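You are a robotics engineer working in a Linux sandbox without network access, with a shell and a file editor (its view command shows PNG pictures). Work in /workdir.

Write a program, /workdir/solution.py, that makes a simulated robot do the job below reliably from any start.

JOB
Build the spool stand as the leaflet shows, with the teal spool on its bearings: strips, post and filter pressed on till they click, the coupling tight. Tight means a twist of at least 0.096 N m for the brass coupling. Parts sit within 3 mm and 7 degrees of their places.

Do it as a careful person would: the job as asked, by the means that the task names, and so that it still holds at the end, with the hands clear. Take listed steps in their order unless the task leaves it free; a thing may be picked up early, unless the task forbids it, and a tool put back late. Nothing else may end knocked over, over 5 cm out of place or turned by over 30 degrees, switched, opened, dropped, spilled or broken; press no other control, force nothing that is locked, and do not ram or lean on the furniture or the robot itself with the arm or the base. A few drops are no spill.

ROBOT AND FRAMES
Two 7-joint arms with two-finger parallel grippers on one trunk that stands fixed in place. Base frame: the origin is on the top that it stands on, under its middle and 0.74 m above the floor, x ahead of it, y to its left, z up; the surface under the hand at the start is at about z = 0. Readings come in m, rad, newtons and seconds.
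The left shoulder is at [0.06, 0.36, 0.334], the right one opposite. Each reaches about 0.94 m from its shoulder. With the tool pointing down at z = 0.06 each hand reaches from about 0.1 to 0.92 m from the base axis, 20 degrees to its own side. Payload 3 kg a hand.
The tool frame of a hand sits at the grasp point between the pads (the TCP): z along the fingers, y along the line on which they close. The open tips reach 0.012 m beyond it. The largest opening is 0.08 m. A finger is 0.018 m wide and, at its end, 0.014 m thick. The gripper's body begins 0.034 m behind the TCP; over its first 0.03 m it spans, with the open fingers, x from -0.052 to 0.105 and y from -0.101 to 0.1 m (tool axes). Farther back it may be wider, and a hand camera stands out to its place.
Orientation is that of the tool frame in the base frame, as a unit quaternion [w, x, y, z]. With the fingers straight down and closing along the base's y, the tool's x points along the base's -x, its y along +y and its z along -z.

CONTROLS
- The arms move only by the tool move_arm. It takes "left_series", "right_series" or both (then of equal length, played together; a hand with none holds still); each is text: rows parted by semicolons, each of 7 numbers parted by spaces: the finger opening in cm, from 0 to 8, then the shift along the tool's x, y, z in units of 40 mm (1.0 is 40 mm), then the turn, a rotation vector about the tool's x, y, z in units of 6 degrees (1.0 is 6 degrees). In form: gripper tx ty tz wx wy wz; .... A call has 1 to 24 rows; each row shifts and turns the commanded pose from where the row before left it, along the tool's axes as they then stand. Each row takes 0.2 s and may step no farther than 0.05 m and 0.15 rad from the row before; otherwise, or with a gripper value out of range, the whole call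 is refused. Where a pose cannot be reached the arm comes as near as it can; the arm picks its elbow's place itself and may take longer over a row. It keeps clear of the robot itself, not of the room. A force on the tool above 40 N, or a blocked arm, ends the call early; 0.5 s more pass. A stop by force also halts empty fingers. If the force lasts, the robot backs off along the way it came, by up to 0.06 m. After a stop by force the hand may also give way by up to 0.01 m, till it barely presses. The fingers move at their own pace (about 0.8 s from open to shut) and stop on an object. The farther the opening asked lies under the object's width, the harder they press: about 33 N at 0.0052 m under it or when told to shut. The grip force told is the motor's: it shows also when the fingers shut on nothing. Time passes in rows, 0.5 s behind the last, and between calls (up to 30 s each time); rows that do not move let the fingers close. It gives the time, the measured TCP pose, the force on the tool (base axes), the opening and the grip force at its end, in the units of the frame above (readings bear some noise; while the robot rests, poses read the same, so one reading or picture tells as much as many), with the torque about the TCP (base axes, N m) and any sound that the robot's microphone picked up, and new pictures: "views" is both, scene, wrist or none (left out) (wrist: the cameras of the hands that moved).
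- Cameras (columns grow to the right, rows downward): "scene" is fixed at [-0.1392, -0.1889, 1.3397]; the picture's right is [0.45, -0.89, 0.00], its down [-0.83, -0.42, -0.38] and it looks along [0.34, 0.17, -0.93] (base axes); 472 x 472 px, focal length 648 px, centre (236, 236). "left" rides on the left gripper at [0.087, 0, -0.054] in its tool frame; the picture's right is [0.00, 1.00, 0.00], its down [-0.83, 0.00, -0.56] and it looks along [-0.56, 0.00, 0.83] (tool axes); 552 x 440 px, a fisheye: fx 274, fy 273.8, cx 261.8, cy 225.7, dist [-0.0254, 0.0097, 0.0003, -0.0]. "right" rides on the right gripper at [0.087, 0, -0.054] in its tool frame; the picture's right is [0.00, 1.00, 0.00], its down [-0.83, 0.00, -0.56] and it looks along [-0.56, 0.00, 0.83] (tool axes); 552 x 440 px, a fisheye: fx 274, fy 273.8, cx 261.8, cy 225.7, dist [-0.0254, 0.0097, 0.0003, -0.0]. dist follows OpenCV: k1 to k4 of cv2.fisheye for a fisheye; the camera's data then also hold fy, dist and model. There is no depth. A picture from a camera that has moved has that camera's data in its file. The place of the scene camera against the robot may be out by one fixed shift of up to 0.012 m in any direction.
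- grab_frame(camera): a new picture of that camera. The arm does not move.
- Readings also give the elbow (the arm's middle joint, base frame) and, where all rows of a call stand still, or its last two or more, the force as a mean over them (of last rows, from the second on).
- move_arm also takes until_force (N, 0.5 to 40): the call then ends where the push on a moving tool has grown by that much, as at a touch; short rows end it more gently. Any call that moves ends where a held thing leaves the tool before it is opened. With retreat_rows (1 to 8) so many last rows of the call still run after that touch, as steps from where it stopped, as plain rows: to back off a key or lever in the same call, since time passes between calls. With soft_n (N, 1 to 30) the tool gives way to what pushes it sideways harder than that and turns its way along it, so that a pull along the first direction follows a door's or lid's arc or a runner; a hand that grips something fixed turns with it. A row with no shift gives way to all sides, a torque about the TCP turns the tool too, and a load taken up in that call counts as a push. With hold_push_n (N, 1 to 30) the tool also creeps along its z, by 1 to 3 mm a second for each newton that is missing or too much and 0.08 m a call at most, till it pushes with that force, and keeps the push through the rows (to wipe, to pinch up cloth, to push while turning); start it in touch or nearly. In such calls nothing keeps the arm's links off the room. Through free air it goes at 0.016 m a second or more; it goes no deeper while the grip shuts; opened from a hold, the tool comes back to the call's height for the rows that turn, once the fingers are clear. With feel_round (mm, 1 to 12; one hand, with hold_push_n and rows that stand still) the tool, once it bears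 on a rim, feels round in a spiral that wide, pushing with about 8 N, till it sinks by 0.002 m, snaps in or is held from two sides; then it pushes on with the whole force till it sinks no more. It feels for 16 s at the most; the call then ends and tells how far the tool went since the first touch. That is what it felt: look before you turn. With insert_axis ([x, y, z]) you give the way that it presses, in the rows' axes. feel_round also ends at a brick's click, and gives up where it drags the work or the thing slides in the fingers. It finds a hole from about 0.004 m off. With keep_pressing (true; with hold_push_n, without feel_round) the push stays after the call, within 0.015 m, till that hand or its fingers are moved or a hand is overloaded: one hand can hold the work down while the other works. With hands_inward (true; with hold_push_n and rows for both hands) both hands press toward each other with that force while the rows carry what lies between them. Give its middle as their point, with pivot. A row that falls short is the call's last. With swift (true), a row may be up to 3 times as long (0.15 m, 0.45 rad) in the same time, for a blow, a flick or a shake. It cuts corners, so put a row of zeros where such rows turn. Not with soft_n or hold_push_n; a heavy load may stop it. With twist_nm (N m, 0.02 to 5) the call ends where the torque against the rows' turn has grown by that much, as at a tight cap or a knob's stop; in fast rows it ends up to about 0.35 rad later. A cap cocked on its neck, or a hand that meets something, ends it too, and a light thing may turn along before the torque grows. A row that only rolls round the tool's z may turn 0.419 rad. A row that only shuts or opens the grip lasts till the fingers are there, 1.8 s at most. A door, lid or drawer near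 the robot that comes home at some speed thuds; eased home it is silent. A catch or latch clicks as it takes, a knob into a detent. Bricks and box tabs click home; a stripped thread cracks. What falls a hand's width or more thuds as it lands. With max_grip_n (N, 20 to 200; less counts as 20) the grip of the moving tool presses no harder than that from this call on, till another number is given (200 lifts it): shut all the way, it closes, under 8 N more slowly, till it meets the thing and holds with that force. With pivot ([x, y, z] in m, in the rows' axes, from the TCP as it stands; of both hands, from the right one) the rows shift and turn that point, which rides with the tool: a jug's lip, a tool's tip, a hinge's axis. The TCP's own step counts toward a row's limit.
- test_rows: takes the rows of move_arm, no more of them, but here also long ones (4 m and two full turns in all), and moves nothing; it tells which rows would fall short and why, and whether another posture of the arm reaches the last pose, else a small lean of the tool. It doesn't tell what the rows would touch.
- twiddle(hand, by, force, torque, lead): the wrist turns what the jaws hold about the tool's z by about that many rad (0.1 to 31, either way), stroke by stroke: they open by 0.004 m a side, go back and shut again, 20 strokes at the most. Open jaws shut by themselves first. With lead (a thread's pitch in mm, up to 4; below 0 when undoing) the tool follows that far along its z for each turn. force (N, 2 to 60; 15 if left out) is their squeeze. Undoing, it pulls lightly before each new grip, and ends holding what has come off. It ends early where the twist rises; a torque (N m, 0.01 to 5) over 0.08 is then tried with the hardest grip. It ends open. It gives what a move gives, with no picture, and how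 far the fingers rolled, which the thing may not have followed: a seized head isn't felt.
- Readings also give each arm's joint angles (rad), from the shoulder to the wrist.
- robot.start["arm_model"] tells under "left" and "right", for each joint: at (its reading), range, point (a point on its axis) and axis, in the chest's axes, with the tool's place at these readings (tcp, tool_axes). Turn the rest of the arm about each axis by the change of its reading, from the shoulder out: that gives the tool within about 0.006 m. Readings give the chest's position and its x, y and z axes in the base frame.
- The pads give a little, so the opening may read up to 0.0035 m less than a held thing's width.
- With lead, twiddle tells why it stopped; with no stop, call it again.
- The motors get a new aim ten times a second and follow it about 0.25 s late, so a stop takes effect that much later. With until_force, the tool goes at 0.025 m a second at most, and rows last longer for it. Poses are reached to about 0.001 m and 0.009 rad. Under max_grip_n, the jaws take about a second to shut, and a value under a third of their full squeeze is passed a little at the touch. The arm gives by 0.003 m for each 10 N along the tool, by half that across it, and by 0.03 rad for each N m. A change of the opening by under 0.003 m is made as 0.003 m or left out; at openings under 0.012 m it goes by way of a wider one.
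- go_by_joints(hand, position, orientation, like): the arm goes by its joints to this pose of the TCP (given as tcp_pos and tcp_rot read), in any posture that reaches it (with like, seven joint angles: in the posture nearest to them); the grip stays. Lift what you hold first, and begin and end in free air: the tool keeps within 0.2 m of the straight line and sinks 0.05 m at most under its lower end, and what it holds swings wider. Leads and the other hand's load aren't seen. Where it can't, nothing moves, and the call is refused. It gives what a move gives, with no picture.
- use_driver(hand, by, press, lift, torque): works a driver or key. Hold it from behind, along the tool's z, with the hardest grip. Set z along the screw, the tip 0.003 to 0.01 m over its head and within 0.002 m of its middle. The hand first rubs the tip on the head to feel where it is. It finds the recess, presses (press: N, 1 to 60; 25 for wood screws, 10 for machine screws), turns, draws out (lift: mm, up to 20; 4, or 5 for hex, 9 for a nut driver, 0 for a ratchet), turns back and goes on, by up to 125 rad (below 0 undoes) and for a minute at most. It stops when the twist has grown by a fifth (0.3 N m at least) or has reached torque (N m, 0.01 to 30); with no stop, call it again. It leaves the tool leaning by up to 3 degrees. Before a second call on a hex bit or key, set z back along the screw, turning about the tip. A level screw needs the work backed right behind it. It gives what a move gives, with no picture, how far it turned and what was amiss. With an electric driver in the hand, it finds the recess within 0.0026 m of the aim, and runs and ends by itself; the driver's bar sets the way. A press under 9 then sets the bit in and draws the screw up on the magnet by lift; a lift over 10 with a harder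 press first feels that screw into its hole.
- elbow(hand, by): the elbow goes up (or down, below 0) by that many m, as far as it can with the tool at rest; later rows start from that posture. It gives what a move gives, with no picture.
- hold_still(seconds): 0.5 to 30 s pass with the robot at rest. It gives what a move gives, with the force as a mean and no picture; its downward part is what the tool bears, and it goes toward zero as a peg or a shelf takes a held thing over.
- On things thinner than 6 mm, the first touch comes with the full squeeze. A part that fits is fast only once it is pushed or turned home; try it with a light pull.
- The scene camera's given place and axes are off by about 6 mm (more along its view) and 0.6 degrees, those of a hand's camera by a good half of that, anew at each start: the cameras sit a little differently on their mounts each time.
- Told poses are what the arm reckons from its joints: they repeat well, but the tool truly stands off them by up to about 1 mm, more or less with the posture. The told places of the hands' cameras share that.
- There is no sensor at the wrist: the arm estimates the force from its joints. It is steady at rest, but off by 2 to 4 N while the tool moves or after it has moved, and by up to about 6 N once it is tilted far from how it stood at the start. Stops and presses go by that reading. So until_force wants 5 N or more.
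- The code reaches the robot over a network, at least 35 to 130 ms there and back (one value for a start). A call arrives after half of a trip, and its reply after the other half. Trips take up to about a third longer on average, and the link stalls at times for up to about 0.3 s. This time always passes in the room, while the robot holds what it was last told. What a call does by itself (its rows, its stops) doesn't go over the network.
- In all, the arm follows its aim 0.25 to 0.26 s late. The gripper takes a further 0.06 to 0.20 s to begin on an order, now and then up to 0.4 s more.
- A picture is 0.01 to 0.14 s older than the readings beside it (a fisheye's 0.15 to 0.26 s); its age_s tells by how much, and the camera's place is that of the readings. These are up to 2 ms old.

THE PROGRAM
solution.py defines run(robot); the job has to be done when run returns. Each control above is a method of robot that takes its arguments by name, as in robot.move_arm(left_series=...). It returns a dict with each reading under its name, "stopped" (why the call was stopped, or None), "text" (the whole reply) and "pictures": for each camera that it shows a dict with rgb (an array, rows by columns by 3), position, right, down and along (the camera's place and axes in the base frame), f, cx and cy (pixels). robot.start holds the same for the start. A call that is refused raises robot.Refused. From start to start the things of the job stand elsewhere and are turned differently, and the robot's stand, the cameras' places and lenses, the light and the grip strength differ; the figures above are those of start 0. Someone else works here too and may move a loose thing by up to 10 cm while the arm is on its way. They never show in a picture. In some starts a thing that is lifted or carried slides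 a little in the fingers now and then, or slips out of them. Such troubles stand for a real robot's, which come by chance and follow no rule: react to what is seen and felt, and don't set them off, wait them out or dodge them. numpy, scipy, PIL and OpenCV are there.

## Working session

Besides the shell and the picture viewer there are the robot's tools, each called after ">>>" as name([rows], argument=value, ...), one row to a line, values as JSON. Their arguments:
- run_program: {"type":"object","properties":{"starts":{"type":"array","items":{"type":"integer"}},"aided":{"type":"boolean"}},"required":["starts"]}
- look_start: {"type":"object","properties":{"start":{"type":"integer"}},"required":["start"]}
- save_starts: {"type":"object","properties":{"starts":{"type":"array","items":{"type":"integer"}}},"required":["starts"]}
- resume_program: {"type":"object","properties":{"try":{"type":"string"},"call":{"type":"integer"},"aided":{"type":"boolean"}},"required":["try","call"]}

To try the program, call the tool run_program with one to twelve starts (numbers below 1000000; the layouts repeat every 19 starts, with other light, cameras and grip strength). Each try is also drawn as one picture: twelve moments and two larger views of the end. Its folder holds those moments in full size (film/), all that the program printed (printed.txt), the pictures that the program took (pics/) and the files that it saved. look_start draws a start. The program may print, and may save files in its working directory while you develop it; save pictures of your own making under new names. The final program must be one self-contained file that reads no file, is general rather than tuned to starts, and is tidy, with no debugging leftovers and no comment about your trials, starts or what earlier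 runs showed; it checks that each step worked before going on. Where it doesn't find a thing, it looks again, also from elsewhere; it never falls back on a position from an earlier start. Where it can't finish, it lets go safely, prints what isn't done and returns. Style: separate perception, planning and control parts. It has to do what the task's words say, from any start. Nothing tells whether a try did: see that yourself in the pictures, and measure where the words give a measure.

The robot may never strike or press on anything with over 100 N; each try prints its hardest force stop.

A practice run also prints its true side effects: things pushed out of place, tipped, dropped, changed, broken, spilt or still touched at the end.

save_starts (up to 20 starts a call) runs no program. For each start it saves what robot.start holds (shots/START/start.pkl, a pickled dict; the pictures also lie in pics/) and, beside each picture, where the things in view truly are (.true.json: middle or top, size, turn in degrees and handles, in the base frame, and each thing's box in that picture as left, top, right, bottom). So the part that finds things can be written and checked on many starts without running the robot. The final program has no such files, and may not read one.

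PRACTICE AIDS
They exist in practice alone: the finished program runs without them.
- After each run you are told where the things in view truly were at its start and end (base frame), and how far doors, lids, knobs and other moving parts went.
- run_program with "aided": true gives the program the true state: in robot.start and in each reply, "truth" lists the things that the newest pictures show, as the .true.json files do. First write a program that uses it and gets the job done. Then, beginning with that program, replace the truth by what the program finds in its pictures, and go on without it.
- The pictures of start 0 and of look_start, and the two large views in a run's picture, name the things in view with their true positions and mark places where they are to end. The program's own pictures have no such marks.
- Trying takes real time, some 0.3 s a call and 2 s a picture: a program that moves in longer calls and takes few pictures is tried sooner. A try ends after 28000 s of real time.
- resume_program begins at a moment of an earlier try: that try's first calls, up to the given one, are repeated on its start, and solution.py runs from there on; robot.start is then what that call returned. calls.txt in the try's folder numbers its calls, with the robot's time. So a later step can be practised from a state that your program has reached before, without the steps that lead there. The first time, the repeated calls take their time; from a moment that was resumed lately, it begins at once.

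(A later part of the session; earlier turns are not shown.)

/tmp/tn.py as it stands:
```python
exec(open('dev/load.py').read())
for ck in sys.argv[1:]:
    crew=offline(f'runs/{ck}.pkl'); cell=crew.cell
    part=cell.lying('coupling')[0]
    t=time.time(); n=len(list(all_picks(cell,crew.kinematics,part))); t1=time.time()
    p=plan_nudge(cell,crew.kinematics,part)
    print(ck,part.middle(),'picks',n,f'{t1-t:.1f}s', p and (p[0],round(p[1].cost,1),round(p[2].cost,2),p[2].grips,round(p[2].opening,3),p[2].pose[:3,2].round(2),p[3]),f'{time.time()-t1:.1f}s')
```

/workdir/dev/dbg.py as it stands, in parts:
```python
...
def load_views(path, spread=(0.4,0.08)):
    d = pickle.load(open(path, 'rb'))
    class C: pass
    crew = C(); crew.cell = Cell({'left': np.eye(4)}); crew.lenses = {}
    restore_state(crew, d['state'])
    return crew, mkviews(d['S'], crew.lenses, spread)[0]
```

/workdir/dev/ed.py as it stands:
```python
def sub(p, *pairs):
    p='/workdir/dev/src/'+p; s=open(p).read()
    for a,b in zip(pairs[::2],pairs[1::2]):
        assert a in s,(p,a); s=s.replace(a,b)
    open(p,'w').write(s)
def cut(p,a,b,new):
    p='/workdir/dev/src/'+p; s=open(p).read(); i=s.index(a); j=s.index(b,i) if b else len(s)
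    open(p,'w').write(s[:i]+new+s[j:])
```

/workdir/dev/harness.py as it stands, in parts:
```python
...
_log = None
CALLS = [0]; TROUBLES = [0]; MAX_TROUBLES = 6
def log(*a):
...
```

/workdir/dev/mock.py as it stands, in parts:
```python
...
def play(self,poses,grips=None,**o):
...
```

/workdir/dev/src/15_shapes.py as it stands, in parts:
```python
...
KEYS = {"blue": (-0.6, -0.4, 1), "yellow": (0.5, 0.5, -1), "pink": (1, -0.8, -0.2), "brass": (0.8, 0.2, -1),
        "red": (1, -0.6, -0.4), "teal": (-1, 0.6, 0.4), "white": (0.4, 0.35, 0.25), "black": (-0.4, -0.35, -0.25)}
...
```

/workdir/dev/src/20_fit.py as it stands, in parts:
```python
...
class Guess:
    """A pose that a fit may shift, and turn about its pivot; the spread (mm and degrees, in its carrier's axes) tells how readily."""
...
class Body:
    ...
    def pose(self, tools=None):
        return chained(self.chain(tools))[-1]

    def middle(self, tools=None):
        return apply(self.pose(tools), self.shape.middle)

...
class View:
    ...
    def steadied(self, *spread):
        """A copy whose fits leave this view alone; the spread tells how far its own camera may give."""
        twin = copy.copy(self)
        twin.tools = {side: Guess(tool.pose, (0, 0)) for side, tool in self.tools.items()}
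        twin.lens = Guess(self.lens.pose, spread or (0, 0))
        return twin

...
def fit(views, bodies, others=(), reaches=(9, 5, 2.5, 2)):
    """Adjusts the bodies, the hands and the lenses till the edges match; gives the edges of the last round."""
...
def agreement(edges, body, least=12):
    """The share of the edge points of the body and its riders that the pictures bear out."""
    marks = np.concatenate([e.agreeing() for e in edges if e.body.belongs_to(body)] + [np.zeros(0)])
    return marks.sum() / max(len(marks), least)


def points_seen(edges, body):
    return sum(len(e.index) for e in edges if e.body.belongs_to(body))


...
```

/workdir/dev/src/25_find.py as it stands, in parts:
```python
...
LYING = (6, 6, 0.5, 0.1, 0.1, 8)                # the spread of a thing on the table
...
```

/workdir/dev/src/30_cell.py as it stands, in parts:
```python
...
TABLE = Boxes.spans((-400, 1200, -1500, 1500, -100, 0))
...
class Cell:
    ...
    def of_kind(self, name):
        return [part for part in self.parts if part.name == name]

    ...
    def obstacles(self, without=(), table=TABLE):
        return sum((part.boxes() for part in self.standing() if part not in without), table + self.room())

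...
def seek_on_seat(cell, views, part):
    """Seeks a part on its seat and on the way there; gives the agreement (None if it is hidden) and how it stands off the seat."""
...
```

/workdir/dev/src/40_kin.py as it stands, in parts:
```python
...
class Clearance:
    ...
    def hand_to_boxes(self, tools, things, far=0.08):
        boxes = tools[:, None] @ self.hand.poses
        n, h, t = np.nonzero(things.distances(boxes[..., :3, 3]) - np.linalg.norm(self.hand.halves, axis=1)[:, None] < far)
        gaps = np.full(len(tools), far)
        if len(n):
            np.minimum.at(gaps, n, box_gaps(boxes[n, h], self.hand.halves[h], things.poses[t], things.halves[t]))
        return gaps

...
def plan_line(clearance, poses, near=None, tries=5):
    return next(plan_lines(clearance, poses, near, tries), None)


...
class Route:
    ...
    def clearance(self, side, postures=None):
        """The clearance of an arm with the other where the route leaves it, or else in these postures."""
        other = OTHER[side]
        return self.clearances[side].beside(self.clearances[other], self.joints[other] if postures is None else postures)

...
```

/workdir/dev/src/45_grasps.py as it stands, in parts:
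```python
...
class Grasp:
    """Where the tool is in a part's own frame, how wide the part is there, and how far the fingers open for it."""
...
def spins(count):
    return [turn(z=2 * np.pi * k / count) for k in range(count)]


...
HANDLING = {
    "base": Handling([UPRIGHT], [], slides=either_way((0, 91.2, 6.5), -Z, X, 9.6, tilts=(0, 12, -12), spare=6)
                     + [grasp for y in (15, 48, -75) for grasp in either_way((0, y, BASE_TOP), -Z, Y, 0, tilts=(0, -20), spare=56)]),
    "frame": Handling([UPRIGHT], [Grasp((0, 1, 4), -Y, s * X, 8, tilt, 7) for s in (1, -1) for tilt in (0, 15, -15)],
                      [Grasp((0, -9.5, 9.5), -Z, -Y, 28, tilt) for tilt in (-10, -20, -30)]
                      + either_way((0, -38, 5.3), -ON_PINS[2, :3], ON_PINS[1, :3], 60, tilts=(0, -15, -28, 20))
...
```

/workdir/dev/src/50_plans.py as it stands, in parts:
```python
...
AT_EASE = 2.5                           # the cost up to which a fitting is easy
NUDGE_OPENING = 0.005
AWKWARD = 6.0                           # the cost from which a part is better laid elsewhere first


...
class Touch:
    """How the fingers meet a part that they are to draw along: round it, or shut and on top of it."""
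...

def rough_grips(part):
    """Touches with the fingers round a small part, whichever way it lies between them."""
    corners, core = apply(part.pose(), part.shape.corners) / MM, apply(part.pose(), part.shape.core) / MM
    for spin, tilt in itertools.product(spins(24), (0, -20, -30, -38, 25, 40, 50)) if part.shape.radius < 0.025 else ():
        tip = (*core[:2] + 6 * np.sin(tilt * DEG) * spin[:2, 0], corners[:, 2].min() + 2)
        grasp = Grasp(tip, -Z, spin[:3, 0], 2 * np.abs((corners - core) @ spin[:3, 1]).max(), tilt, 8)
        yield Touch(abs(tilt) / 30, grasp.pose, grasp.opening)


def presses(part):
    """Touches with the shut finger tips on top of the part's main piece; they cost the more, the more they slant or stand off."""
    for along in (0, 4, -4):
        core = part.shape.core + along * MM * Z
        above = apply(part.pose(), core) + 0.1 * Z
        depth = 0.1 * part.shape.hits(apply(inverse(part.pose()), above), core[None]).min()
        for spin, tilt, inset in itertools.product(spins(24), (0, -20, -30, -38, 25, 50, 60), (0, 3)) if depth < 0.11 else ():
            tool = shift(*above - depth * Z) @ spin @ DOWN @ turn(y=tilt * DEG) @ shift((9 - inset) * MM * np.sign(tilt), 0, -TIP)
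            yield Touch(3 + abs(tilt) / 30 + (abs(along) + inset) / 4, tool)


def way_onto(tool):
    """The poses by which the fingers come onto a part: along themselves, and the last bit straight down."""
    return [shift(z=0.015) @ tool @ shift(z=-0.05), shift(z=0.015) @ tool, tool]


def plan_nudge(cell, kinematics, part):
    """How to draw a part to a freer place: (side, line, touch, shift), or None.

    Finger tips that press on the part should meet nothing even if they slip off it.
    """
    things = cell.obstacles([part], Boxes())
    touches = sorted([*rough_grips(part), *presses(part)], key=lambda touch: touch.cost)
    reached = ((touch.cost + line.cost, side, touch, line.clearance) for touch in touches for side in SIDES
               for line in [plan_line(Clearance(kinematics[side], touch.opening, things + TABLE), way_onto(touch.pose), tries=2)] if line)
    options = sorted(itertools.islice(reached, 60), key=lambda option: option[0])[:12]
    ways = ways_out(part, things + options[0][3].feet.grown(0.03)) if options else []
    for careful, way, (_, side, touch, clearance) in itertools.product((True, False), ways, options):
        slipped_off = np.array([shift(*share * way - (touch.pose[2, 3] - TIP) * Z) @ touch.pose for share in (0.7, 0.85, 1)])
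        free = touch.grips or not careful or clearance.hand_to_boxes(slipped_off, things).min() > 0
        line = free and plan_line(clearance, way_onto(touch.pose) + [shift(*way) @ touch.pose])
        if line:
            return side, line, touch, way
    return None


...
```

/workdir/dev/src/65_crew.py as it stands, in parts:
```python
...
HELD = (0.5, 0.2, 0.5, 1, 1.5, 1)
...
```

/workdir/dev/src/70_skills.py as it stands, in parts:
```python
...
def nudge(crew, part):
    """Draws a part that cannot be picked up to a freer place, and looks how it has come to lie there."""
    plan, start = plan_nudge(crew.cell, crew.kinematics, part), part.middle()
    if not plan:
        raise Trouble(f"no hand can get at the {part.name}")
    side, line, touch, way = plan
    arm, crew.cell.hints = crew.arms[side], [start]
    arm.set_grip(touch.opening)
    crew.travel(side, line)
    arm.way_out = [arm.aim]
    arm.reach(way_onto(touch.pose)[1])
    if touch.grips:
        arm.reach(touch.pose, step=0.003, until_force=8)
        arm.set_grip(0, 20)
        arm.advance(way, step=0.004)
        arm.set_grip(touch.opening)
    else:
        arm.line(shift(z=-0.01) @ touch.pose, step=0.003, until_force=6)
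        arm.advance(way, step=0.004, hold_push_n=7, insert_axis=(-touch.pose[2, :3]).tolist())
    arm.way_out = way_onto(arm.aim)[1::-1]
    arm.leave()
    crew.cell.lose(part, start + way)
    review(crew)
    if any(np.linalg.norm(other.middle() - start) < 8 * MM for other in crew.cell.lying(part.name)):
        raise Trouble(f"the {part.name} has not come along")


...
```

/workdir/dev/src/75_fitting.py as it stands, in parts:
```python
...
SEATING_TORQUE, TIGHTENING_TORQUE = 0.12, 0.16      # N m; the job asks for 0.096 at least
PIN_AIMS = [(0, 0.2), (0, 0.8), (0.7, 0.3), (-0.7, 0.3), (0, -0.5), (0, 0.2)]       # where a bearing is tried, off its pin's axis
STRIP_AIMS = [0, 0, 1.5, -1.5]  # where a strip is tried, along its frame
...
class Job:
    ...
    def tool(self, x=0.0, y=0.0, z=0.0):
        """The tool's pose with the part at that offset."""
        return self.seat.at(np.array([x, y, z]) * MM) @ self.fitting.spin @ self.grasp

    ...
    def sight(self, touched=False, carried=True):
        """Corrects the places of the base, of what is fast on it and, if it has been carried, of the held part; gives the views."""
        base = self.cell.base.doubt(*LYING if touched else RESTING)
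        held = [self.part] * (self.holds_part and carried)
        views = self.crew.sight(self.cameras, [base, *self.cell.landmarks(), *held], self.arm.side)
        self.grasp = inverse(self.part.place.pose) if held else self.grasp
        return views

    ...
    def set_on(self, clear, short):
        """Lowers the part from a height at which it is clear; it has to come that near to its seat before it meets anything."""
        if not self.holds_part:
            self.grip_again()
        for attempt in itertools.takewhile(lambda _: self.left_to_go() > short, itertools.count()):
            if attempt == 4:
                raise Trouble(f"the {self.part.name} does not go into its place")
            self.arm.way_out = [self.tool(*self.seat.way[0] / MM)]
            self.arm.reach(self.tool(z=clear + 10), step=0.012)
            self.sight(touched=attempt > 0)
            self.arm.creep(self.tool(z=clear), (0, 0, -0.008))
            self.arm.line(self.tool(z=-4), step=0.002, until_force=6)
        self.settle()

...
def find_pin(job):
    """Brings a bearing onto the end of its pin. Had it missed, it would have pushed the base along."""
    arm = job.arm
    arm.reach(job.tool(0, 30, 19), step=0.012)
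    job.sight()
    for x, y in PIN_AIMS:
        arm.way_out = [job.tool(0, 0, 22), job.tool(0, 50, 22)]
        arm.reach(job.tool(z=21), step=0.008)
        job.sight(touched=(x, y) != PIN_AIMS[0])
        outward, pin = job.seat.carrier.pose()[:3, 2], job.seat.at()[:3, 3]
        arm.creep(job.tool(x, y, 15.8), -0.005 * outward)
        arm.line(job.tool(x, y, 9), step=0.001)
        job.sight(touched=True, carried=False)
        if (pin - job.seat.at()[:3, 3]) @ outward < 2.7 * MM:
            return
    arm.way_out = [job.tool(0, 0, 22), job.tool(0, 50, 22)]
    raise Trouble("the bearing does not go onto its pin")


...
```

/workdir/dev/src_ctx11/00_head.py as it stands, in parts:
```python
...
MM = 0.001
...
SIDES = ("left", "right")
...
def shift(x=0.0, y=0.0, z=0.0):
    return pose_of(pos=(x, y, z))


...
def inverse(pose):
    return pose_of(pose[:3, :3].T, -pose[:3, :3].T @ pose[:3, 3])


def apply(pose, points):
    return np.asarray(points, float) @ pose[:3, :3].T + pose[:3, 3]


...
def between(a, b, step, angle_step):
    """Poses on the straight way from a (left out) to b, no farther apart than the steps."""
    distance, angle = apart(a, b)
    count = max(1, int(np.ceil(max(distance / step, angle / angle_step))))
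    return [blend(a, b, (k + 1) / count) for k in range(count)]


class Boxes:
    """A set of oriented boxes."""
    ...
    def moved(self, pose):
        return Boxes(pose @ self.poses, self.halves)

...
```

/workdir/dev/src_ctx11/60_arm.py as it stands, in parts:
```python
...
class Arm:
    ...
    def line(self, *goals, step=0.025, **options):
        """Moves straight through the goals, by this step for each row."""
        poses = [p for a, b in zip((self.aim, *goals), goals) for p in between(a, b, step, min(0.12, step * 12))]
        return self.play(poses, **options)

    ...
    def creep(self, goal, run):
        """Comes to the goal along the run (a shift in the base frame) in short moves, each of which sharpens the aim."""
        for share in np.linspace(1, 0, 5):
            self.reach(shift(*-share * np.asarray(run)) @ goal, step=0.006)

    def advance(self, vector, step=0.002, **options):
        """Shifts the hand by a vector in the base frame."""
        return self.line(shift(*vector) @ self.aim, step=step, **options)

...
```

```bash
cd /workdir; export OMP_NUM_THREADS=1 OPENBLAS_NUM_THREADS=1; cat > /tmp/e.py <<'E'
exec(open('dev/ed.py').read())
cut('50_plans.py', 'def rough_grips(part):', 'def presses(part):', '''def rough_grips(part):
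    """Touches with the fingers round a small part, whichever way it lies between them; a steep slant keeps the tips higher."""
    corners, core = apply(part.pose(), part.shape.corners) / MM, apply(part.pose(), part.shape.core) / MM
    for spin, (tilt, height), depth in itertools.product(spins(24), SLANTS, (5, 0)):
        if part.shape.radius < 0.025 and height < 0.6 * np.ptp(corners[:, 2]):
            tip = (*core[:2] + depth * np.sign(tilt) * spin[:2, 0], corners[:, 2].min() + height)
            grasp = Grasp(tip, -Z, spin[:3, 0], 2 * np.abs((corners - core) @ spin[:3, 1]).max(), tilt)
            yield Touch(abs(tilt) / 30 + (height - depth) / 5, grasp.pose, grasp.opening)


''')
sub('50_plans.py', "NUDGE_OPENING = 0.005\n", "NUDGE_OPENING = 0.005\nSLANTS = ((0, 2), (-20, 2), (-26, 2), (25, 2), (40, 2), (50, 2), (55, 6), (60, 10.5))     # tilt in degrees, height of the tips in mm\n",
 "yield Touch(3 + abs", "yield Touch(4 + abs",
 '''    things = cell.obstacles([part], Boxes())
    touches = sorted([*rough_grips(part), *presses(part)], key=lambda touch: touch.cost)
''', '''    things, table = cell.obstacles([part], Boxes()), TABLE.moved(shift(z=-2.5 * MM))
    touches = sorted([*rough_grips(part), *presses(part)], key=lambda touch: touch.cost)
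''', "touch.opening, things + TABLE), way_onto", "touch.opening, things + table), way_onto")
sub('70_skills.py', '''        arm.advance(way, step=0.004, hold_push_n=7, insert_axis=(-touch.pose[2, :3]).tolist())
''', '''        poses = [arm.aim] * 4 + between(arm.aim, shift(*way) @ arm.aim, 0.004, 1)
        arm.play(poses, hold_push_n=7, insert_axis=(-touch.pose[2, :3]).tolist())
''')
E
python3 /tmp/e.py; grep -n "def between" -A8 dev/src/00_head.py;  python3 /tmp/tn.py 078_start36/ck_0045 078_start36/ck_0064 078_start36/ck_0312 078_start47/ck_0049 078_start47/ck_0249 078_start47/ck_1049
grep -n "TROUBLE" -B14 runs/078_start45/log.txt | grep "fit\|TROUBLE\|err" | cut -c1-230 | head -50
```

```text
91:def between(a, b, step, angle_step):
92-    """Poses on the straight way from a (left out) to b, no farther apart than the steps."""
93-    distance, angle = apart(a, b)
94-    count = max(1, int(np.ceil(max(distance / step, angle / angle_step))))
95-    return [blend(a, b, (k + 1) / count) for k in range(count)]
96-
97-
98-class Boxes:
99-    """A set of oriented boxes."""
078_start36/ck_0045 [0.175 0.301 0.009] picks 0 0.2s ('right', np.float64(0.8), 5.67, False, 0.005, array([-0.77,  0.  , -0.64]), array([-0.  , -0.08,  0.  ])) 3.3s
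078_start36/ck_0064 [0.175 0.301 0.009] picks 0 0.4s ('right', np.float64(0.8), 5.67, False, 0.005, array([-0.77,  0.  , -0.64]), array([-0.  , -0.08,  0.  ])) 3.6s
078_start36/ck_0312 [0.175 0.301 0.009] picks 0 0.2s ('right', np.float64(0.8), 5.67, False, 0.005, array([-0.77,  0.  , -0.64]), array([-0.  , -0.08,  0.  ])) 3.0s
078_start47/ck_0049 [0.173 0.366 0.009] picks 0 0.2s ('left', np.float64(0.4), 4.1, np.True_, np.float64(0.039), array([-0.87,  0.  , -0.5 ]), array([0.03, 0.  , 0.  ])) 2.7s
078_start47/ck_0249 [0.172 0.4   0.009] picks 0 0.1s ('left', np.float64(0.4), 6.75, False, 0.005, array([-0.84, -0.22, -0.5 ]), array([0.057, 0.057, 0.   ])) 2.4s
078_start47/ck_1049 [0.172 0.4   0.009] picks 0 0.2s ('left', np.float64(0.0), 3.1, np.True_, np.float64(0.034), array([-0.84, -0.22, -0.5 ]), array([ 0.074, -0.031,  0.   ])) 2.3s
377-[378]    fit ba 0.86 n300 [-1.8 -2.6 -0.   0.   0.  -0.1] fr 0.78 n222 [ 0.   0.1  0.  -0.1  1.8  0. ] fr 0.77 n226 [ 0.   0.1  0.1  0.   0.3 -0. ] be 0.71 n41  be 0.94 n48 [ 0.1 -0.   0.1 -0.  -0.1 -0. ] l[ 0.3 -0.1 -0. ]
378-[378]    err base[-0.7  0.3 -0.2] frame[-0.6 -0.6  0.1] frame[-0.2  0.1  0.4] bearing[-1.1 -0.5  0.6] bearing[0.4 0.2 0.2]
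380-[382]    fit ba 0.82 n297 [ 0.1 -0.2  0.  -0.  -0.  -0. ] fr 0.72 n227 [ 0.   0.1  0.1 -0.3  2.  -0. ] fr 0.71 n198 [ 0.   0.   0.  -0.   0.3 -0. ] be 0.79 n42  be 1.00 n48 [-0.  0. -0.  0.  0.  0.] l[ 0.3 -0.3 -0.1]
381-[382]    err base[-0.6  0.1 -0.2] frame[-0.4 -0.8  0.2] frame[-0.  -0.1  0.4] bearing[-1.  -0.6  0.6] bearing[0.1 0.5 0. ]
383-[386]    fit ba 0.79 n190 [ 0.1  0.  -0.3 -0.  -0.  -0.1] fr 0.67 n204 [ 0.   0.1 -0.  -0.3  2.  -0. ] fr 0.73 n171 [ 0.   0.   0.  -0.   0.4 -0. ] be 0.93 n43  be 0.10 n48 [ 0. -0.  0. -0. -0. -0.] l[ 0.3 -0.3 -0.4]
384-[386]    fit be 0.29 n48 [ 0.6 -0.1  2.  -0.  -2.5 -0.4]
385-[386]    fit be 0.27 n48 [ 0.2 -0.1  2.1 -0.  -3.  -0.3]
386-[386]    fit ba 0.79 n190 [ 0.2  0.  -0.3 -0.  -0.  -0.1] fr 0.68 n210 [ 0.   0.1  0.  -0.3  2.  -0. ] fr 0.73 n171 [ 0.   0.   0.  -0.   0.4 -0. ] be 0.93 n43  be 0.29 n48 [ 0.3 -0.1  2.2 -0.  -2.9 -0.3] l[ 0.3 -0.2 -0.4]
387:[386] TROUBLE the bearing is not where it should be @ sight:2265<sight:2648<find_pin:2749<fit_bearing:2728<do_step:2904
438-[440]    fit ba 0.86 n302 [ 0.1 -0.7 -0.1 -0.  -0.  -0.3] fr 0.77 n224 [ 0.   0.2  0.  -0.2  1.9  0. ] fr 0.79 n216 [ 0.   0.1  0.1 -0.   0.4 -0. ] be 0.74 n42  be 0.20 n46 [ 0. -0.  0. -0.  0. -0.] l[ 0.4 -0.6 -0.5]
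439-[440]    fit be 1.00 n48 [-0.6  0.2 -2.   0.   1.9  0.5]
440-[440]    fit be 1.00 n48 [-0.5  0.1 -2.   0.   2.3  0.5]
441-[440]    fit ba 0.86 n302 [ 0.1 -0.7 -0.1 -0.  -0.  -0.3] fr 0.77 n224 [ 0.   0.2  0.  -0.2  1.9 -0. ] fr 0.79 n217 [ 0.   0.1  0.1 -0.   0.4 -0. ] be 0.74 n42  be 1.00 n48 [-0.5  0.2 -2.   0.   2.1  0.6] l[ 0.4 -0.6 -0.5]
442-[440]    err base[-0.6 -0.3 -0.5] frame[-0.5 -1.2 -0.2] frame[-0.2 -0.5  0.2] bearing[-0.9 -0.8  0.3] bearing[ 0.1 -0.  -0.2]
444-[444]    fit ba 0.84 n297 [-0.2  0.3  0.3  0.   0.   0. ] fr 0.72 n227 [ 0.   0.1  0.  -0.2  1.9 -0. ] fr 0.76 n187 [ 0.   0.1  0.1 -0.   0.7 -0.1] be 0.76 n42  be 0.98 n46 [-0.  0. -0.  0.  0.  0.] l[ 0.4 -0.6 -0.3]
445-[444]    err base[-0.9 -0.1 -0.3] frame[-0.7 -1.   0.1] frame[-0.3 -0.1  0.5] bearing[-1.3 -0.9  0.5] bearing[ 0.3 -0.   0.3]
447-[448]    fit ba 0.83 n208 [-0.1  0.1  0.1  0.   0.  -0.1] fr 0.73 n205 [ 0.   0.1 -0.  -0.3  2.  -0. ] fr 0.81 n161 [ 0.   0.1  0.  -0.   0.5  0. ] be 0.86 n44  be 0.10 n48 [ 0.  -0.   0.1 -0.  -0.  -0. ] l[ 0.2 -0.6 -0.4]
448-[448]    fit be 0.27 n48 [ 1.  -0.1  1.8 -0.  -3.3 -0.3]
449-[448]    fit be 0.23 n48 [ 1.1  0.   1.5  0.  -2.4  0.1]
450-[448]    fit ba 0.84 n208 [-0.1  0.1  0.1 -0.  -0.  -0.1] fr 0.74 n209 [ 0.   0.1  0.  -0.3  2.  -0. ] fr 0.81 n161 [ 0.   0.1  0.  -0.   0.5  0. ] be 0.86 n44  be 0.27 n48 [ 1.1 -0.   1.6  0.  -2.5  0.1] l[ 0.2 -0.6 -0.4]
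451:[448] TROUBLE the bearing is not where it should be @ sight:2265<sight:2648<find_pin:2749<fit_bearing:2728<do_step:2904
490-[486]    fit ba 0.86 n299 [-1.1 -1.4  0.  -0.  -0.   0.3] fr 0.76 n211 [ 0.   0.1 -0.  -0.2  1.9 -0. ] fr 0.80 n217 [ 0.   0.1  0.1  0.   0.4 -0.1] be 0.71 n42  be 0.22 n46 [ 0.  0.  0.  0. -0.  0.] l[ 0.4 -0.5 -0.1]
491-[486]    fit be 1.00 n48 [-1.3 -0.1 -1.5  0.   1.3  0.2]
492-[486]    fit be 1.00 n48 [-1.3 -0.1 -1.5  0.   1.9  0.5]
493-[486]    fit ba 0.86 n299 [-1.1 -1.4  0.  -0.  -0.   0.3] fr 0.76 n211 [ 0.   0.1 -0.  -0.2  1.9 -0. ] fr 0.79 n218 [ 0.   0.1  0.1  0.   0.4 -0.1] be 0.71 n42  be 1.00 n48 [-1.3 -0.1 -1.5  0.   1.9  0.4] l[ 0.4 -0.5 -0.1]
494-[486]    err base[-0.8  0.1 -0.4] frame[-0.6 -0.9 -0.1] frame[-0.3 -0.1  0.3] bearing[-1.  -0.5  0.3] bearing[-0.  -0.1  0.5]
496-[490]    fit ba 0.84 n297 [ 0.2 -0.2 -0.   0.   0.   0. ] fr 0.71 n226 [ 0.   0.2  0.  -0.2  1.8 -0. ] fr 0.79 n188 [ 0.   0.1  0.1 -0.   0.3 -0.1] be 0.71 n42  be 0.83 n48 [ 0. -0.  0. -0.  0. -0.] l[ 0.3 -1.1 -0.4]
497-[490]    err base[-0.6 -0.2 -0.4] frame[-0.5 -1.1 -0. ] frame[-0.1 -0.4  0.3] bearing[-1.  -1.   0.3] bearing[-0.1 -0.7 -0.1]
499-[494]    fit ba 0.81 n213 [ 0.2  0.1  0.1 -0.  -0.  -0.1] fr 0.70 n207 [-0.   0.1 -0.  -0.3  1.8 -0. ] fr 0.76 n164 [ 0.   0.   0.  -0.   0.2 -0.1] be 0.89 n45  be 0.10 n48 [-0.  0. -0.  0.  0.  0.] l[ 0.2 -1.  -0.3]
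500-[494]    fit be 0.25 n48 [ 1.4 -0.1  1.4 -0.  -1.1 -0.3]
501-[494]    fit be 0.24 n46 [ 1.3 -0.2  1.4 -0.  -0.9 -0.2]
502-[494]    fit ba 0.82 n213 [ 0.2  0.1  0.1 -0.  -0.  -0.1] fr 0.71 n208 [-0.   0.1 -0.  -0.4  1.8 -0. ] fr 0.76 n164 [ 0.   0.   0.  -0.   0.2 -0.1] be 0.89 n45  be 0.24 n46 [ 1.4 -0.2  1.4 -0.  -0.9 -0.2] l[ 0.2 -1.  -0.3]
503:[494] TROUBLE the bearing is not where it should be @ sight:2265<sight:2648<find_pin:2749<fit_bearing:2728<do_step:2904
944-[914]    fit st 0.00 n106 [-0.7  0.3 -0.  -0.   0.   0.3]
945-[914]    fit st 0.00 n106 [-0.3 -0.  -0.  -0.   0.   0.1]
946-[914]    fit st 0.00 n106 [-0.8 -0.  -0.   0.   0.  -0.1]
947-[914]    fit st 0.00 n106 [-0.8  0.  -0.   0.   0.  -0.1]
948-[914]    fit st 0.00 n106 [-0.3 -0.  -0.  -0.   0.   0.1]
949-[914]    fit st 0.01 n106 [-0.4 -0.1 -0.  -0.   0.   0.3]
950-[914]    fit st 0.01 n106 [-0.4 -0.1 -0.  -0.   0.   0.3]
951-[914]    fit st 0.00 n106 [-0.3 -0.  -0.  -0.   0.   0.1]
952-[914]    fit st 0.00 n106 [-0.3  0.  -0.   0.   0.  -0.5]
953-[914]    fit st 0.00 n106 [-0.3  0.  -0.   0.   0.  -0.6]
954-[914]    fit st 0.00 n106 [-0.3 -0.  -0.  -0.   0.   0.1]
955-[914]    fit st 0.01 n106 [-0.1  1.5 -0.  -0.   0.  -0. ]
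956-[914]    fit st 0.01 n106 [-0.2  1.5 -0.  -0.   0.  -0. ]
957-[914]    fit st 0.00 n106 [-0.3 -0.  -0.  -0.   0.   0.1]
958:[914] TROUBLE the strip is not where it should be @ sight:2265<come_down:2376<slide:2418
```

```bash
cd /workdir; cat > /tmp/e.py <<'E'
exec(open('dev/ed.py').read())
sub('50_plans.py', '''    Finger tips that press on the part should meet nothing even if they slip off it.
''', '''    A grip is best; next come finger tips that press on the part and would meet nothing even if they slipped off it.
''', "for careful, way, (_, side, touch, clearance) in itertools.product((True, False), ways, options):", "for daring, way, (_, side, touch, clearance) in itertools.product(range(3), ways, options):",
"free = touch.grips or not careful or clearance.hand_to_boxes(slipped_off, things).min() > 0", "free = daring == (0 if touch.grips else 1 if clearance.hand_to_boxes(slipped_off, things).min() > 0 else 2)",
"line = free and plan_line(clearance, way_onto(touch.pose) + [shift", "line = due and plan_line(clearance, way_onto(touch.pose) + [shift", "        free = daring ==", "        due = daring ==")
E
python3 /tmp/e.py; cat dev/fits.py; RUN=078_start45 python3 dev/fits.py 382 386
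```

```text
# fits.py call call ... : montage of the newest run's fit overlays -> tmp/a.png
import sys,glob,cv2,os
sys.path.insert(0,'/workdir/dev')
from vis import *
d=os.environ.get('RUN') and glob.glob('/workdir/runs/'+os.environ['RUN']+'*')[0] or sorted(glob.glob('/workdir/runs/*'))[-1]
S=int(os.environ.get('S',460))
ims=[]
for a in sys.argv[1:]:
    lo,hi=(a.split('-')*2)[:2]
    for f in sorted(glob.glob(d+'/fits/*.png')):
        if int(lo)<=int(os.path.basename(f)[:4])<=int(hi):
            im=cv2.imread(f)[...,::-1]; k=S/max(im.shape[:2]); im=cv2.resize(im,None,fx=k,fy=k,interpolation=cv2.INTER_AREA)
            im=gain(im,99.5) if im.max()<200 else im
            im=np.ascontiguousarray(im); cv2.putText(im,os.path.basename(f)[:6],(3,14),0,0.5,(255,255,255),1); ims.append(im)
wr('a.png',grid(ims,min(len(ims),int(os.environ.get('N',3)))))
```

View /workdir/tmp/a.png

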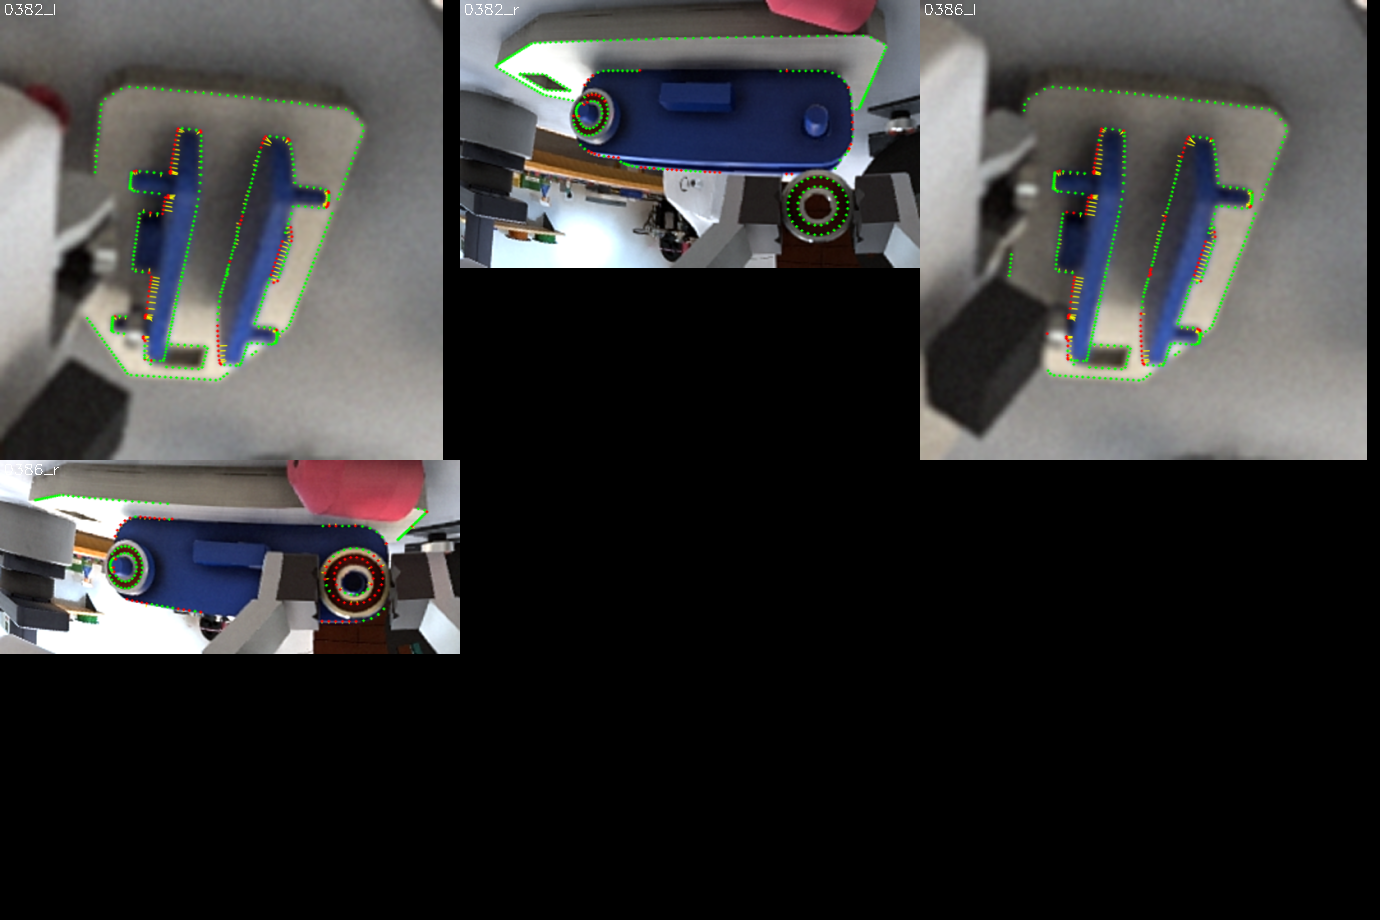

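```bash
cd /workdir; export OMP_NUM_THREADS=1 OPENBLAS_NUM_THREADS=1; cat > /tmp/tk.py <<'E'
exec(open('dev/load.py').read())
import random
half=int(sys.argv[1])
fs=sorted(glob.glob('runs/07[78]_start*/fits/*.pkl')); random.seed(1); random.shuffle(fs); fs=fs[half::2]
fs=(['runs/078_start45/fits/0386_right.pkl','runs/078_start45/fits/0448_right.pkl','runs/078_start45/fits/0494_right.pkl'] if half==0 else [])+fs
keys=[(1,-.6,-.4),(1,-.7,-.45),(1,-.8,-.5),(1,-1,-.5)]
res={'held':[], 'lying':[], 'seated':[]}
t0=time.time()
for f in fs:
    if time.time()-t0>200: break
    d=pickle.load(open(f,'rb'))
    crew,V=load_views(f); cell=crew.cell
    for p in cell.of_kind('bearing'):
        cat='held' if p.carrier in SIDES else 'lying' if p.carrier is None else 'seated'
        if len(res[cat])>260: continue
        start=p.place; row=[]; poses=[]
        for k in keys:
            KEYS['red']=k
            for v in V: v.keyed.clear()
            p.place=Guess(start.pose,(1,1))
            W=[v.steadied() for v in V if cat!='held' or v.side==p.carrier]
            if not W: break
            e=fit(W,[p],cell.parts,(5,3,2))
            if points_seen(e,p)<24: break
            poses.append(p.middle(V[0].tools))
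            row+= [agreement(e,p), np.linalg.norm(poses[-1]-poses[0])/MM]
        p.place=start
        if len(row)==2*len(keys):
            res[cat].append(row)
            if row[0]<0.6 and cat=='held': print(f[5:],np.round(row,2))
for cat,r in res.items():
    r=np.array(r); print(cat,len(r),'mean',r.mean(0).round(3),'p5',np.percentile(r[:,::2],5,0).round(2),'shift p95',np.percentile(r[:,1::2],95,0).round(2))
E
python3 /tmp/tk.py 0 > /tmp/k0.txt & python3 /tmp/tk.py 1 > /tmp/k1.txt; wait; cat /tmp/k0.txt /tmp/k1.txt
```

```text
078_start45/fits/0386_right.pkl [0.25 0.   0.37 0.26 0.26 0.16 0.58 1.91]
078_start45/fits/0448_right.pkl [0.23 0.   0.35 0.2  0.28 0.19 0.52 1.75]
078_start45/fits/0494_right.pkl [0.22 0.   0.37 0.25 0.56 1.7  0.56 1.68]
078_start45/fits/0621_right.pkl [0.5  0.   0.94 0.23 0.96 0.36 0.96 0.35]
077_start37/fits/0274_right.pkl [0.52 0.   0.71 0.19 0.73 0.31 0.75 0.37]
078_start40/fits/0284_right.pkl [0.54 0.   0.59 0.2  0.63 0.32 0.65 0.38]
078_start51/fits/0421_right.pkl [0.4  0.   0.54 0.23 0.6  0.35 0.6  0.4 ]
077_start35/fits/0347_right.pkl [0.28 0.   0.46 0.22 0.5  0.45 0.58 0.54]
078_start39/fits/0530_right.pkl [0.52 0.   0.58 0.04 0.62 0.01 0.6  0.08]
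078_start41/fits/0519_right.pkl [0.46 0.   0.74 0.15 0.83 0.27 0.87 0.34]
078_start31/fits/0290_right.pkl [0.33 0.   0.65 0.31 0.62 0.41 0.65 0.43]
078_start43/fits/0585_right.pkl [0.52 0.   0.65 0.13 0.67 0.22 0.71 0.3 ]
077_start35/fits/0598_right.pkl [0.53 0.   0.74 0.15 0.7  0.23 0.7  0.27]
078_start43/fits/0674_right.pkl [0.4  0.   0.58 0.13 0.71 0.16 0.79 0.2 ]
078_start45/fits/0634_right.pkl [0.27 0.   0.65 0.2  0.71 0.29 0.79 0.35]
078_start52/fits/0520_right.pkl [0.58 0.   0.62 0.17 0.73 0.16 0.77 0.21]
078_start44/fits/0362_right.pkl [0.54 0.   0.67 0.1  0.79 0.14 0.85 0.14]
078_start45/fits/0494_right.pkl [0.22 0.   0.37 0.25 0.56 1.7  0.56 1.68]
078_start44/fits/0358_right.pkl [0.54 0.   0.69 0.11 0.81 0.12 0.85 0.12]
077_start37/fits/0362_right.pkl [0.56 0.   0.67 0.21 0.75 0.22 0.75 0.21]
077_start35/fits/0506_right.pkl [0.39 0.   0.62 0.29 0.71 0.38 0.71 0.36]
078_start45/fits/0386_right.pkl [0.25 0.   0.37 0.26 0.26 0.16 0.58 1.91]
077_start34/fits/0476_right.pkl [0.48 0.   0.65 0.12 0.71 0.13 0.69 0.2 ]
held 261 mean [0.868 0.    0.899 0.19  0.89  0.243 0.872 0.276] p5 [0.5  0.65 0.69 0.67] shift p95 [0.   0.37 0.47 0.52]
lying 261 mean [0.808 0.    0.851 0.137 0.862 0.202 0.857 0.249] p5 [0.5  0.52 0.52 0.52] shift p95 [0.   0.37 0.53 0.62]
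seated 261 mean [0.818 0.    0.898 0.588 0.914 0.797 0.919 0.937] p5 [0.45 0.67 0.72 0.72] shift p95 [0.   1.69 2.16 2.38]
077_start35/fits/0433_right.pkl [0.35 0.   0.65 0.22 0.75 0.3  0.79 0.39]
077_start35/fits/0334_right.pkl [0.43 0.   0.69 0.55 0.54 0.43 0.5  0.46]
078_start41/fits/0523_right.pkl [0.28 0.   0.65 0.17 0.83 0.28 0.89 0.4 ]
078_start40/fits/0540_right.pkl [0.56 0.   0.67 0.09 0.67 0.13 0.6  0.15]
078_start47/fits/0635_right.pkl [0.35 0.   0.94 0.28 0.94 0.34 0.94 0.36]
078_start45/fits/0448_right.pkl [0.23 0.   0.35 0.2  0.28 0.19 0.52 1.75]
078_start31/fits/0381_right.pkl [0.17 0.   0.56 0.47 0.75 0.54 0.71 0.52]
078_start43/fits/0670_right.pkl [0.5  0.   0.57 0.08 0.57 0.07 0.57 0.07]
078_start52/fits/0385_right.pkl [0.46 0.   0.67 0.06 0.81 0.33 0.88 0.38]
077_start35/fits/0581_right.pkl [0.25 0.   0.31 0.73 0.31 0.98 0.54 1.8 ]
078_start40/fits/0373_right.pkl [0.59 0.   0.63 0.16 0.54 0.15 0.54 0.17]
077_start35/fits/0572_right.pkl [0.38 0.   0.31 0.52 0.4  0.81 0.35 0.97]
078_start51/fits/0417_right.pkl [0.56 0.   0.67 0.17 0.67 0.18 0.65 0.19]
078_start43/fits/0678_right.pkl [0.39 0.   0.57 0.47 0.74 0.53 0.74 0.59]
077_start34/fits/0560_right.pkl [0.58 0.   0.73 0.32 0.71 0.37 0.71 0.39]
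078_start31/fits/0286_right.pkl [0.59 0.   0.85 0.34 0.85 0.35 0.88 0.33]
078_start43/fits/0661_right.pkl [0.54 0.   0.69 0.18 0.69 0.24 0.75 0.27]
078_start47/fits/0639_right.pkl [0.21 0.   0.9  0.54 0.94 0.58 0.94 0.6 ]
078_start31/fits/0277_right.pkl [0.54 0.   0.79 0.3  0.85 0.34 0.83 0.34]
077_start35/fits/0343_right.pkl [0.5  0.   0.65 0.3  0.62 0.33 0.6  0.27]
078_start31/fits/0377_right.pkl [0.22 0.   0.56 0.13 0.62 0.15 0.71 0.18]
078_start43/fits/0504_right.pkl [0.37 0.   0.55 0.08 0.58 0.17 0.62 0.24]
078_start44/fits/0551_right.pkl [0.46 0.   0.61 0.24 0.74 0.27 0.76 0.26]
held 261 mean [0.865 0.    0.903 0.218 0.889 0.263 0.871 0.283] p5 [0.46 0.65 0.67 0.65] shift p95 [0.   0.42 0.52 0.54]
lying 261 mean [0.808 0.    0.861 0.146 0.87  0.21  0.867 0.252] p5 [0.48 0.52 0.52 0.5 ] shift p95 [0.   0.42 0.54 0.63]
seated 252 mean [0.799 0.    0.884 0.608 0.903 0.798 0.912 0.934] p5 [0.38 0.63 0.71 0.69] shift p95 [0.   1.83 2.39 2.7 ]
```

```bash
cd /workdir; export OMP_NUM_THREADS=1 OPENBLAS_NUM_THREADS=1; cat > /tmp/tk.py <<'E'
exec(open('dev/load.py').read())
import random
half=int(sys.argv[1])
fs=sorted(glob.glob('runs/07[78]_start*/fits/*.pkl')); random.seed(2); random.shuffle(fs); fs=fs[half::2]
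keys=[(1,-.6,-.4),(1,-.7,-.45),(1,-.8,-.5)]
res={'held':[], 'seated':[], 'lying':[]}
t0=time.time()
for f in fs:
    if time.time()-t0>150: break
    d=pickle.load(open(f,'rb'))
    crew,V=load_views(f); cell=crew.cell
    for p in cell.of_kind('bearing'):
        cat='held' if p.carrier in SIDES else 'lying' if p.carrier is None else 'seated'
        if len(res[cat])>300: continue
        start=p.place; row=[]
        for k in keys:
            KEYS['red']=k
            for v in V: v.keyed.clear()
            W=[v.steadied() for v in V]
            if cat=='seated':
                if ('strip',1) in cell.fitted: break
                s,o=seek_on_seat(cell,W,p)
                if s is None: break
                row.append([s,*o[:3]/MM])
            elif cat=='lying':
                p.place=Guess(start.pose,LYING); e=fit(W,[p],cell.parts)
                if points_seen(e,p)<24 or not d['truth'] or p not in cell.stands: break
                c=[np.array(t['centre']) for t in d['truth'] if 'ball bearing' in t['name']]
                if not c: break
                o=p.middle()-min(c,key=lambda x:np.linalg.norm(x-p.middle()))
                if np.linalg.norm(o)>0.005: break
                row.append([agreement(e,p),*o/MM])
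            else:
                p.place=Guess(start.pose,HELD); e=fit(W,[p],cell.parts)
                if points_seen(e,p)<24 or p.grasp not in HANDLING['bearing'].holds: break
                row.append([agreement(e,p),*(inverse(start.pose)@p.place.pose)[:3,3]/MM])
            p.place=start
        p.place=start
        if len(row)==len(keys): res[cat].append(row)
for cat,r in res.items():
    r=np.array(r); print(cat,len(r))
    for k in range(len(keys)): print('  ',keys[k],'mean',r[:,k].mean(0).round(2),'sd',r[:,k].std(0).round(2),'p99 |o|',np.percentile(np.linalg.norm(r[:,k,1:],axis=1),[90,99]).round(2))
E
python3 /tmp/tk.py 0 > /tmp/k0.txt & python3 /tmp/tk.py 1 > /tmp/k1.txt; wait; cat /tmp/k0.txt /tmp/k1.txt
```

```text
held 205
   (1, -0.6, -0.4) mean [0.85 0.01 0.01 0.  ] sd [0.18 0.02 0.07 0.13] p99 |o| [0.2  0.56]
   (1, -0.7, -0.45) mean [ 0.89  0.01  0.02 -0.04] sd [0.13 0.03 0.08 0.13] p99 |o| [0.25 0.6 ]
   (1, -0.8, -0.5) mean [ 0.87  0.01  0.02 -0.04] sd [0.12 0.03 0.1  0.13] p99 |o| [0.3  0.62]
seated 226
   (1, -0.6, -0.4) mean [ 0.84  0.04 -0.31  0.53] sd [0.16 0.18 0.39 0.91] p99 |o| [1.82 4.02]
   (1, -0.7, -0.45) mean [ 0.9   0.02 -0.2   1.05] sd [0.15 0.17 0.45 2.14] p99 |o| [ 3.64 11.45]
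   (1, -0.8, -0.5) mean [ 0.91  0.01 -0.17  0.81] sd [0.15 0.17 0.48 1.77] p99 |o| [2.06 7.67]
lying 301
   (1, -0.6, -0.4) mean [ 0.83  0.11  0.13 -0.53] sd [0.17 0.72 0.77 0.09] p99 |o| [1.74 2.91]
   (1, -0.7, -0.45) mean [ 0.86  0.09  0.05 -0.52] sd [0.16 0.73 0.83 0.1 ] p99 |o| [1.86 3.2 ]
   (1, -0.8, -0.5) mean [ 0.87  0.08  0.02 -0.52] sd [0.16 0.73 0.84 0.1 ] p99 |o| [1.87 3.12]
held 201
   (1, -0.6, -0.4) mean [ 0.85  0.01  0.   -0.02] sd [0.18 0.02 0.07 0.14] p99 |o| [0.25 0.55]
   (1, -0.7, -0.45) mean [ 0.88  0.    0.02 -0.06] sd [0.14 0.03 0.08 0.13] p99 |o| [0.26 0.54]
   (1, -0.8, -0.5) mean [ 0.87  0.    0.01 -0.06] sd [0.13 0.03 0.09 0.13] p99 |o| [0.31 0.51]
seated 227
   (1, -0.6, -0.4) mean [ 0.85  0.03 -0.31  0.47] sd [0.17 0.17 0.4  0.99] p99 |o| [1.5  3.99]
   (1, -0.7, -0.45) mean [ 0.9   0.01 -0.18  1.24] sd [0.14 0.17 0.44 2.44] p99 |o| [ 3.87 11.67]
   (1, -0.8, -0.5) mean [ 0.91  0.   -0.14  0.98] sd [0.14 0.17 0.48 2.21] p99 |o| [ 1.94 11.41]
lying 301
   (1, -0.6, -0.4) mean [ 0.82  0.21  0.3  -0.52] sd [0.18 0.71 0.9  0.1 ] p99 |o| [2.12 2.95]
   (1, -0.7, -0.45) mean [ 0.86  0.19  0.18 -0.51] sd [0.17 0.73 0.94 0.12] p99 |o| [2.1  3.12]
   (1, -0.8, -0.5) mean [ 0.86  0.17  0.11 -0.5 ] sd [0.17 0.73 0.95 0.12] p99 |o| [2.08 3.07]
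```

```bash
cd /workdir; export OMP_NUM_THREADS=1 OPENBLAS_NUM_THREADS=1; cat > /tmp/e.py <<'E'
exec(open('dev/ed.py').read())
sub('75_fitting.py', "            if attempt == 4:\n", "            if attempt == len(SET_AIMS):\n",
'''            self.arm.creep(self.tool(z=clear), (0, 0, -0.008))
            self.arm.line(self.tool(z=-4), step=0.002, until_force=6)
''', '''            self.arm.creep(self.tool(*SET_AIMS[attempt], clear), (0, 0, -0.008))
            self.arm.line(self.tool(*SET_AIMS[attempt], -4), step=0.002, until_force=6)
''',
"PIN_AIMS = [", "SET_AIMS = [(0, 0), (0, 0), (0.8, 0), (-0.8, 0), (0, 0.8), (0, -0.8)]              # where a part is tried, off its seat\nPIN_AIMS = [",
'''    for x, y in PIN_AIMS:
''', '''    for attempt, (x, y) in enumerate(PIN_AIMS):
''', "job.sight(touched=(x, y) != PIN_AIMS[0])", "job.sight(touched=attempt > 0, carried=attempt > 0)")
E
python3 /tmp/e.py; sed -i 's/MAX_TROUBLES = 6/MAX_TROUBLES = 12/' dev/harness.py; grep -n "SET_AIMS = \|PIN_AIMS = " dev/src/75_fitting.py; python3 dev/build.py; python3 dev/unused.py; python3 dev/build.py dev/harness.py; dev/par.sh dev/mock.py 9 17
```

```text
8:SET_AIMS = [(0, 0), (0, 0), (0.8, 0), (-0.8, 0), (0, 0.8), (0, -0.8)]              # where a part is tried, off its seat
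9:PIN_AIMS = [(0, 0.2), (0, 0.8), (0.7, 0.3), (-0.7, 0.3), (0, -0.5), (0, 0.2)]       # where a bearing is tried, off its pin's axis
once []
attr never read set()
undefined {'functools', 'itertools', 'ndimage', 'copy', 'contextlib', 'ConvexHull', 'trouble', 'cv2', 'np', 'refusal', 're', 'Rotation'}
long [] 154837
9 done 12 calls 1053 z 0.57/0.30 carry 11.1 stray 0.02 gap 26@('filter',) 112s lay-st! slide-base nudge-coupling [0.05 0.   0.  ] 2s lay-fr nowatch be slide-strip-press0 lay-co lay-fi
17 done 12 calls 1340 z 0.58/0.40 carry 18.0 stray 0.18 gap 23@('coupling',) 194s slide-base-press-79 nudge-coupling [-0.   -0.08  0.  ] 3s lay-fr slide-strip-press0 lay-po ('coupling',) Trouble: the arms find no free way.@travel<come_down lay-co ('coupling',) Trouble: the arms find no free way.@travel<lay
```

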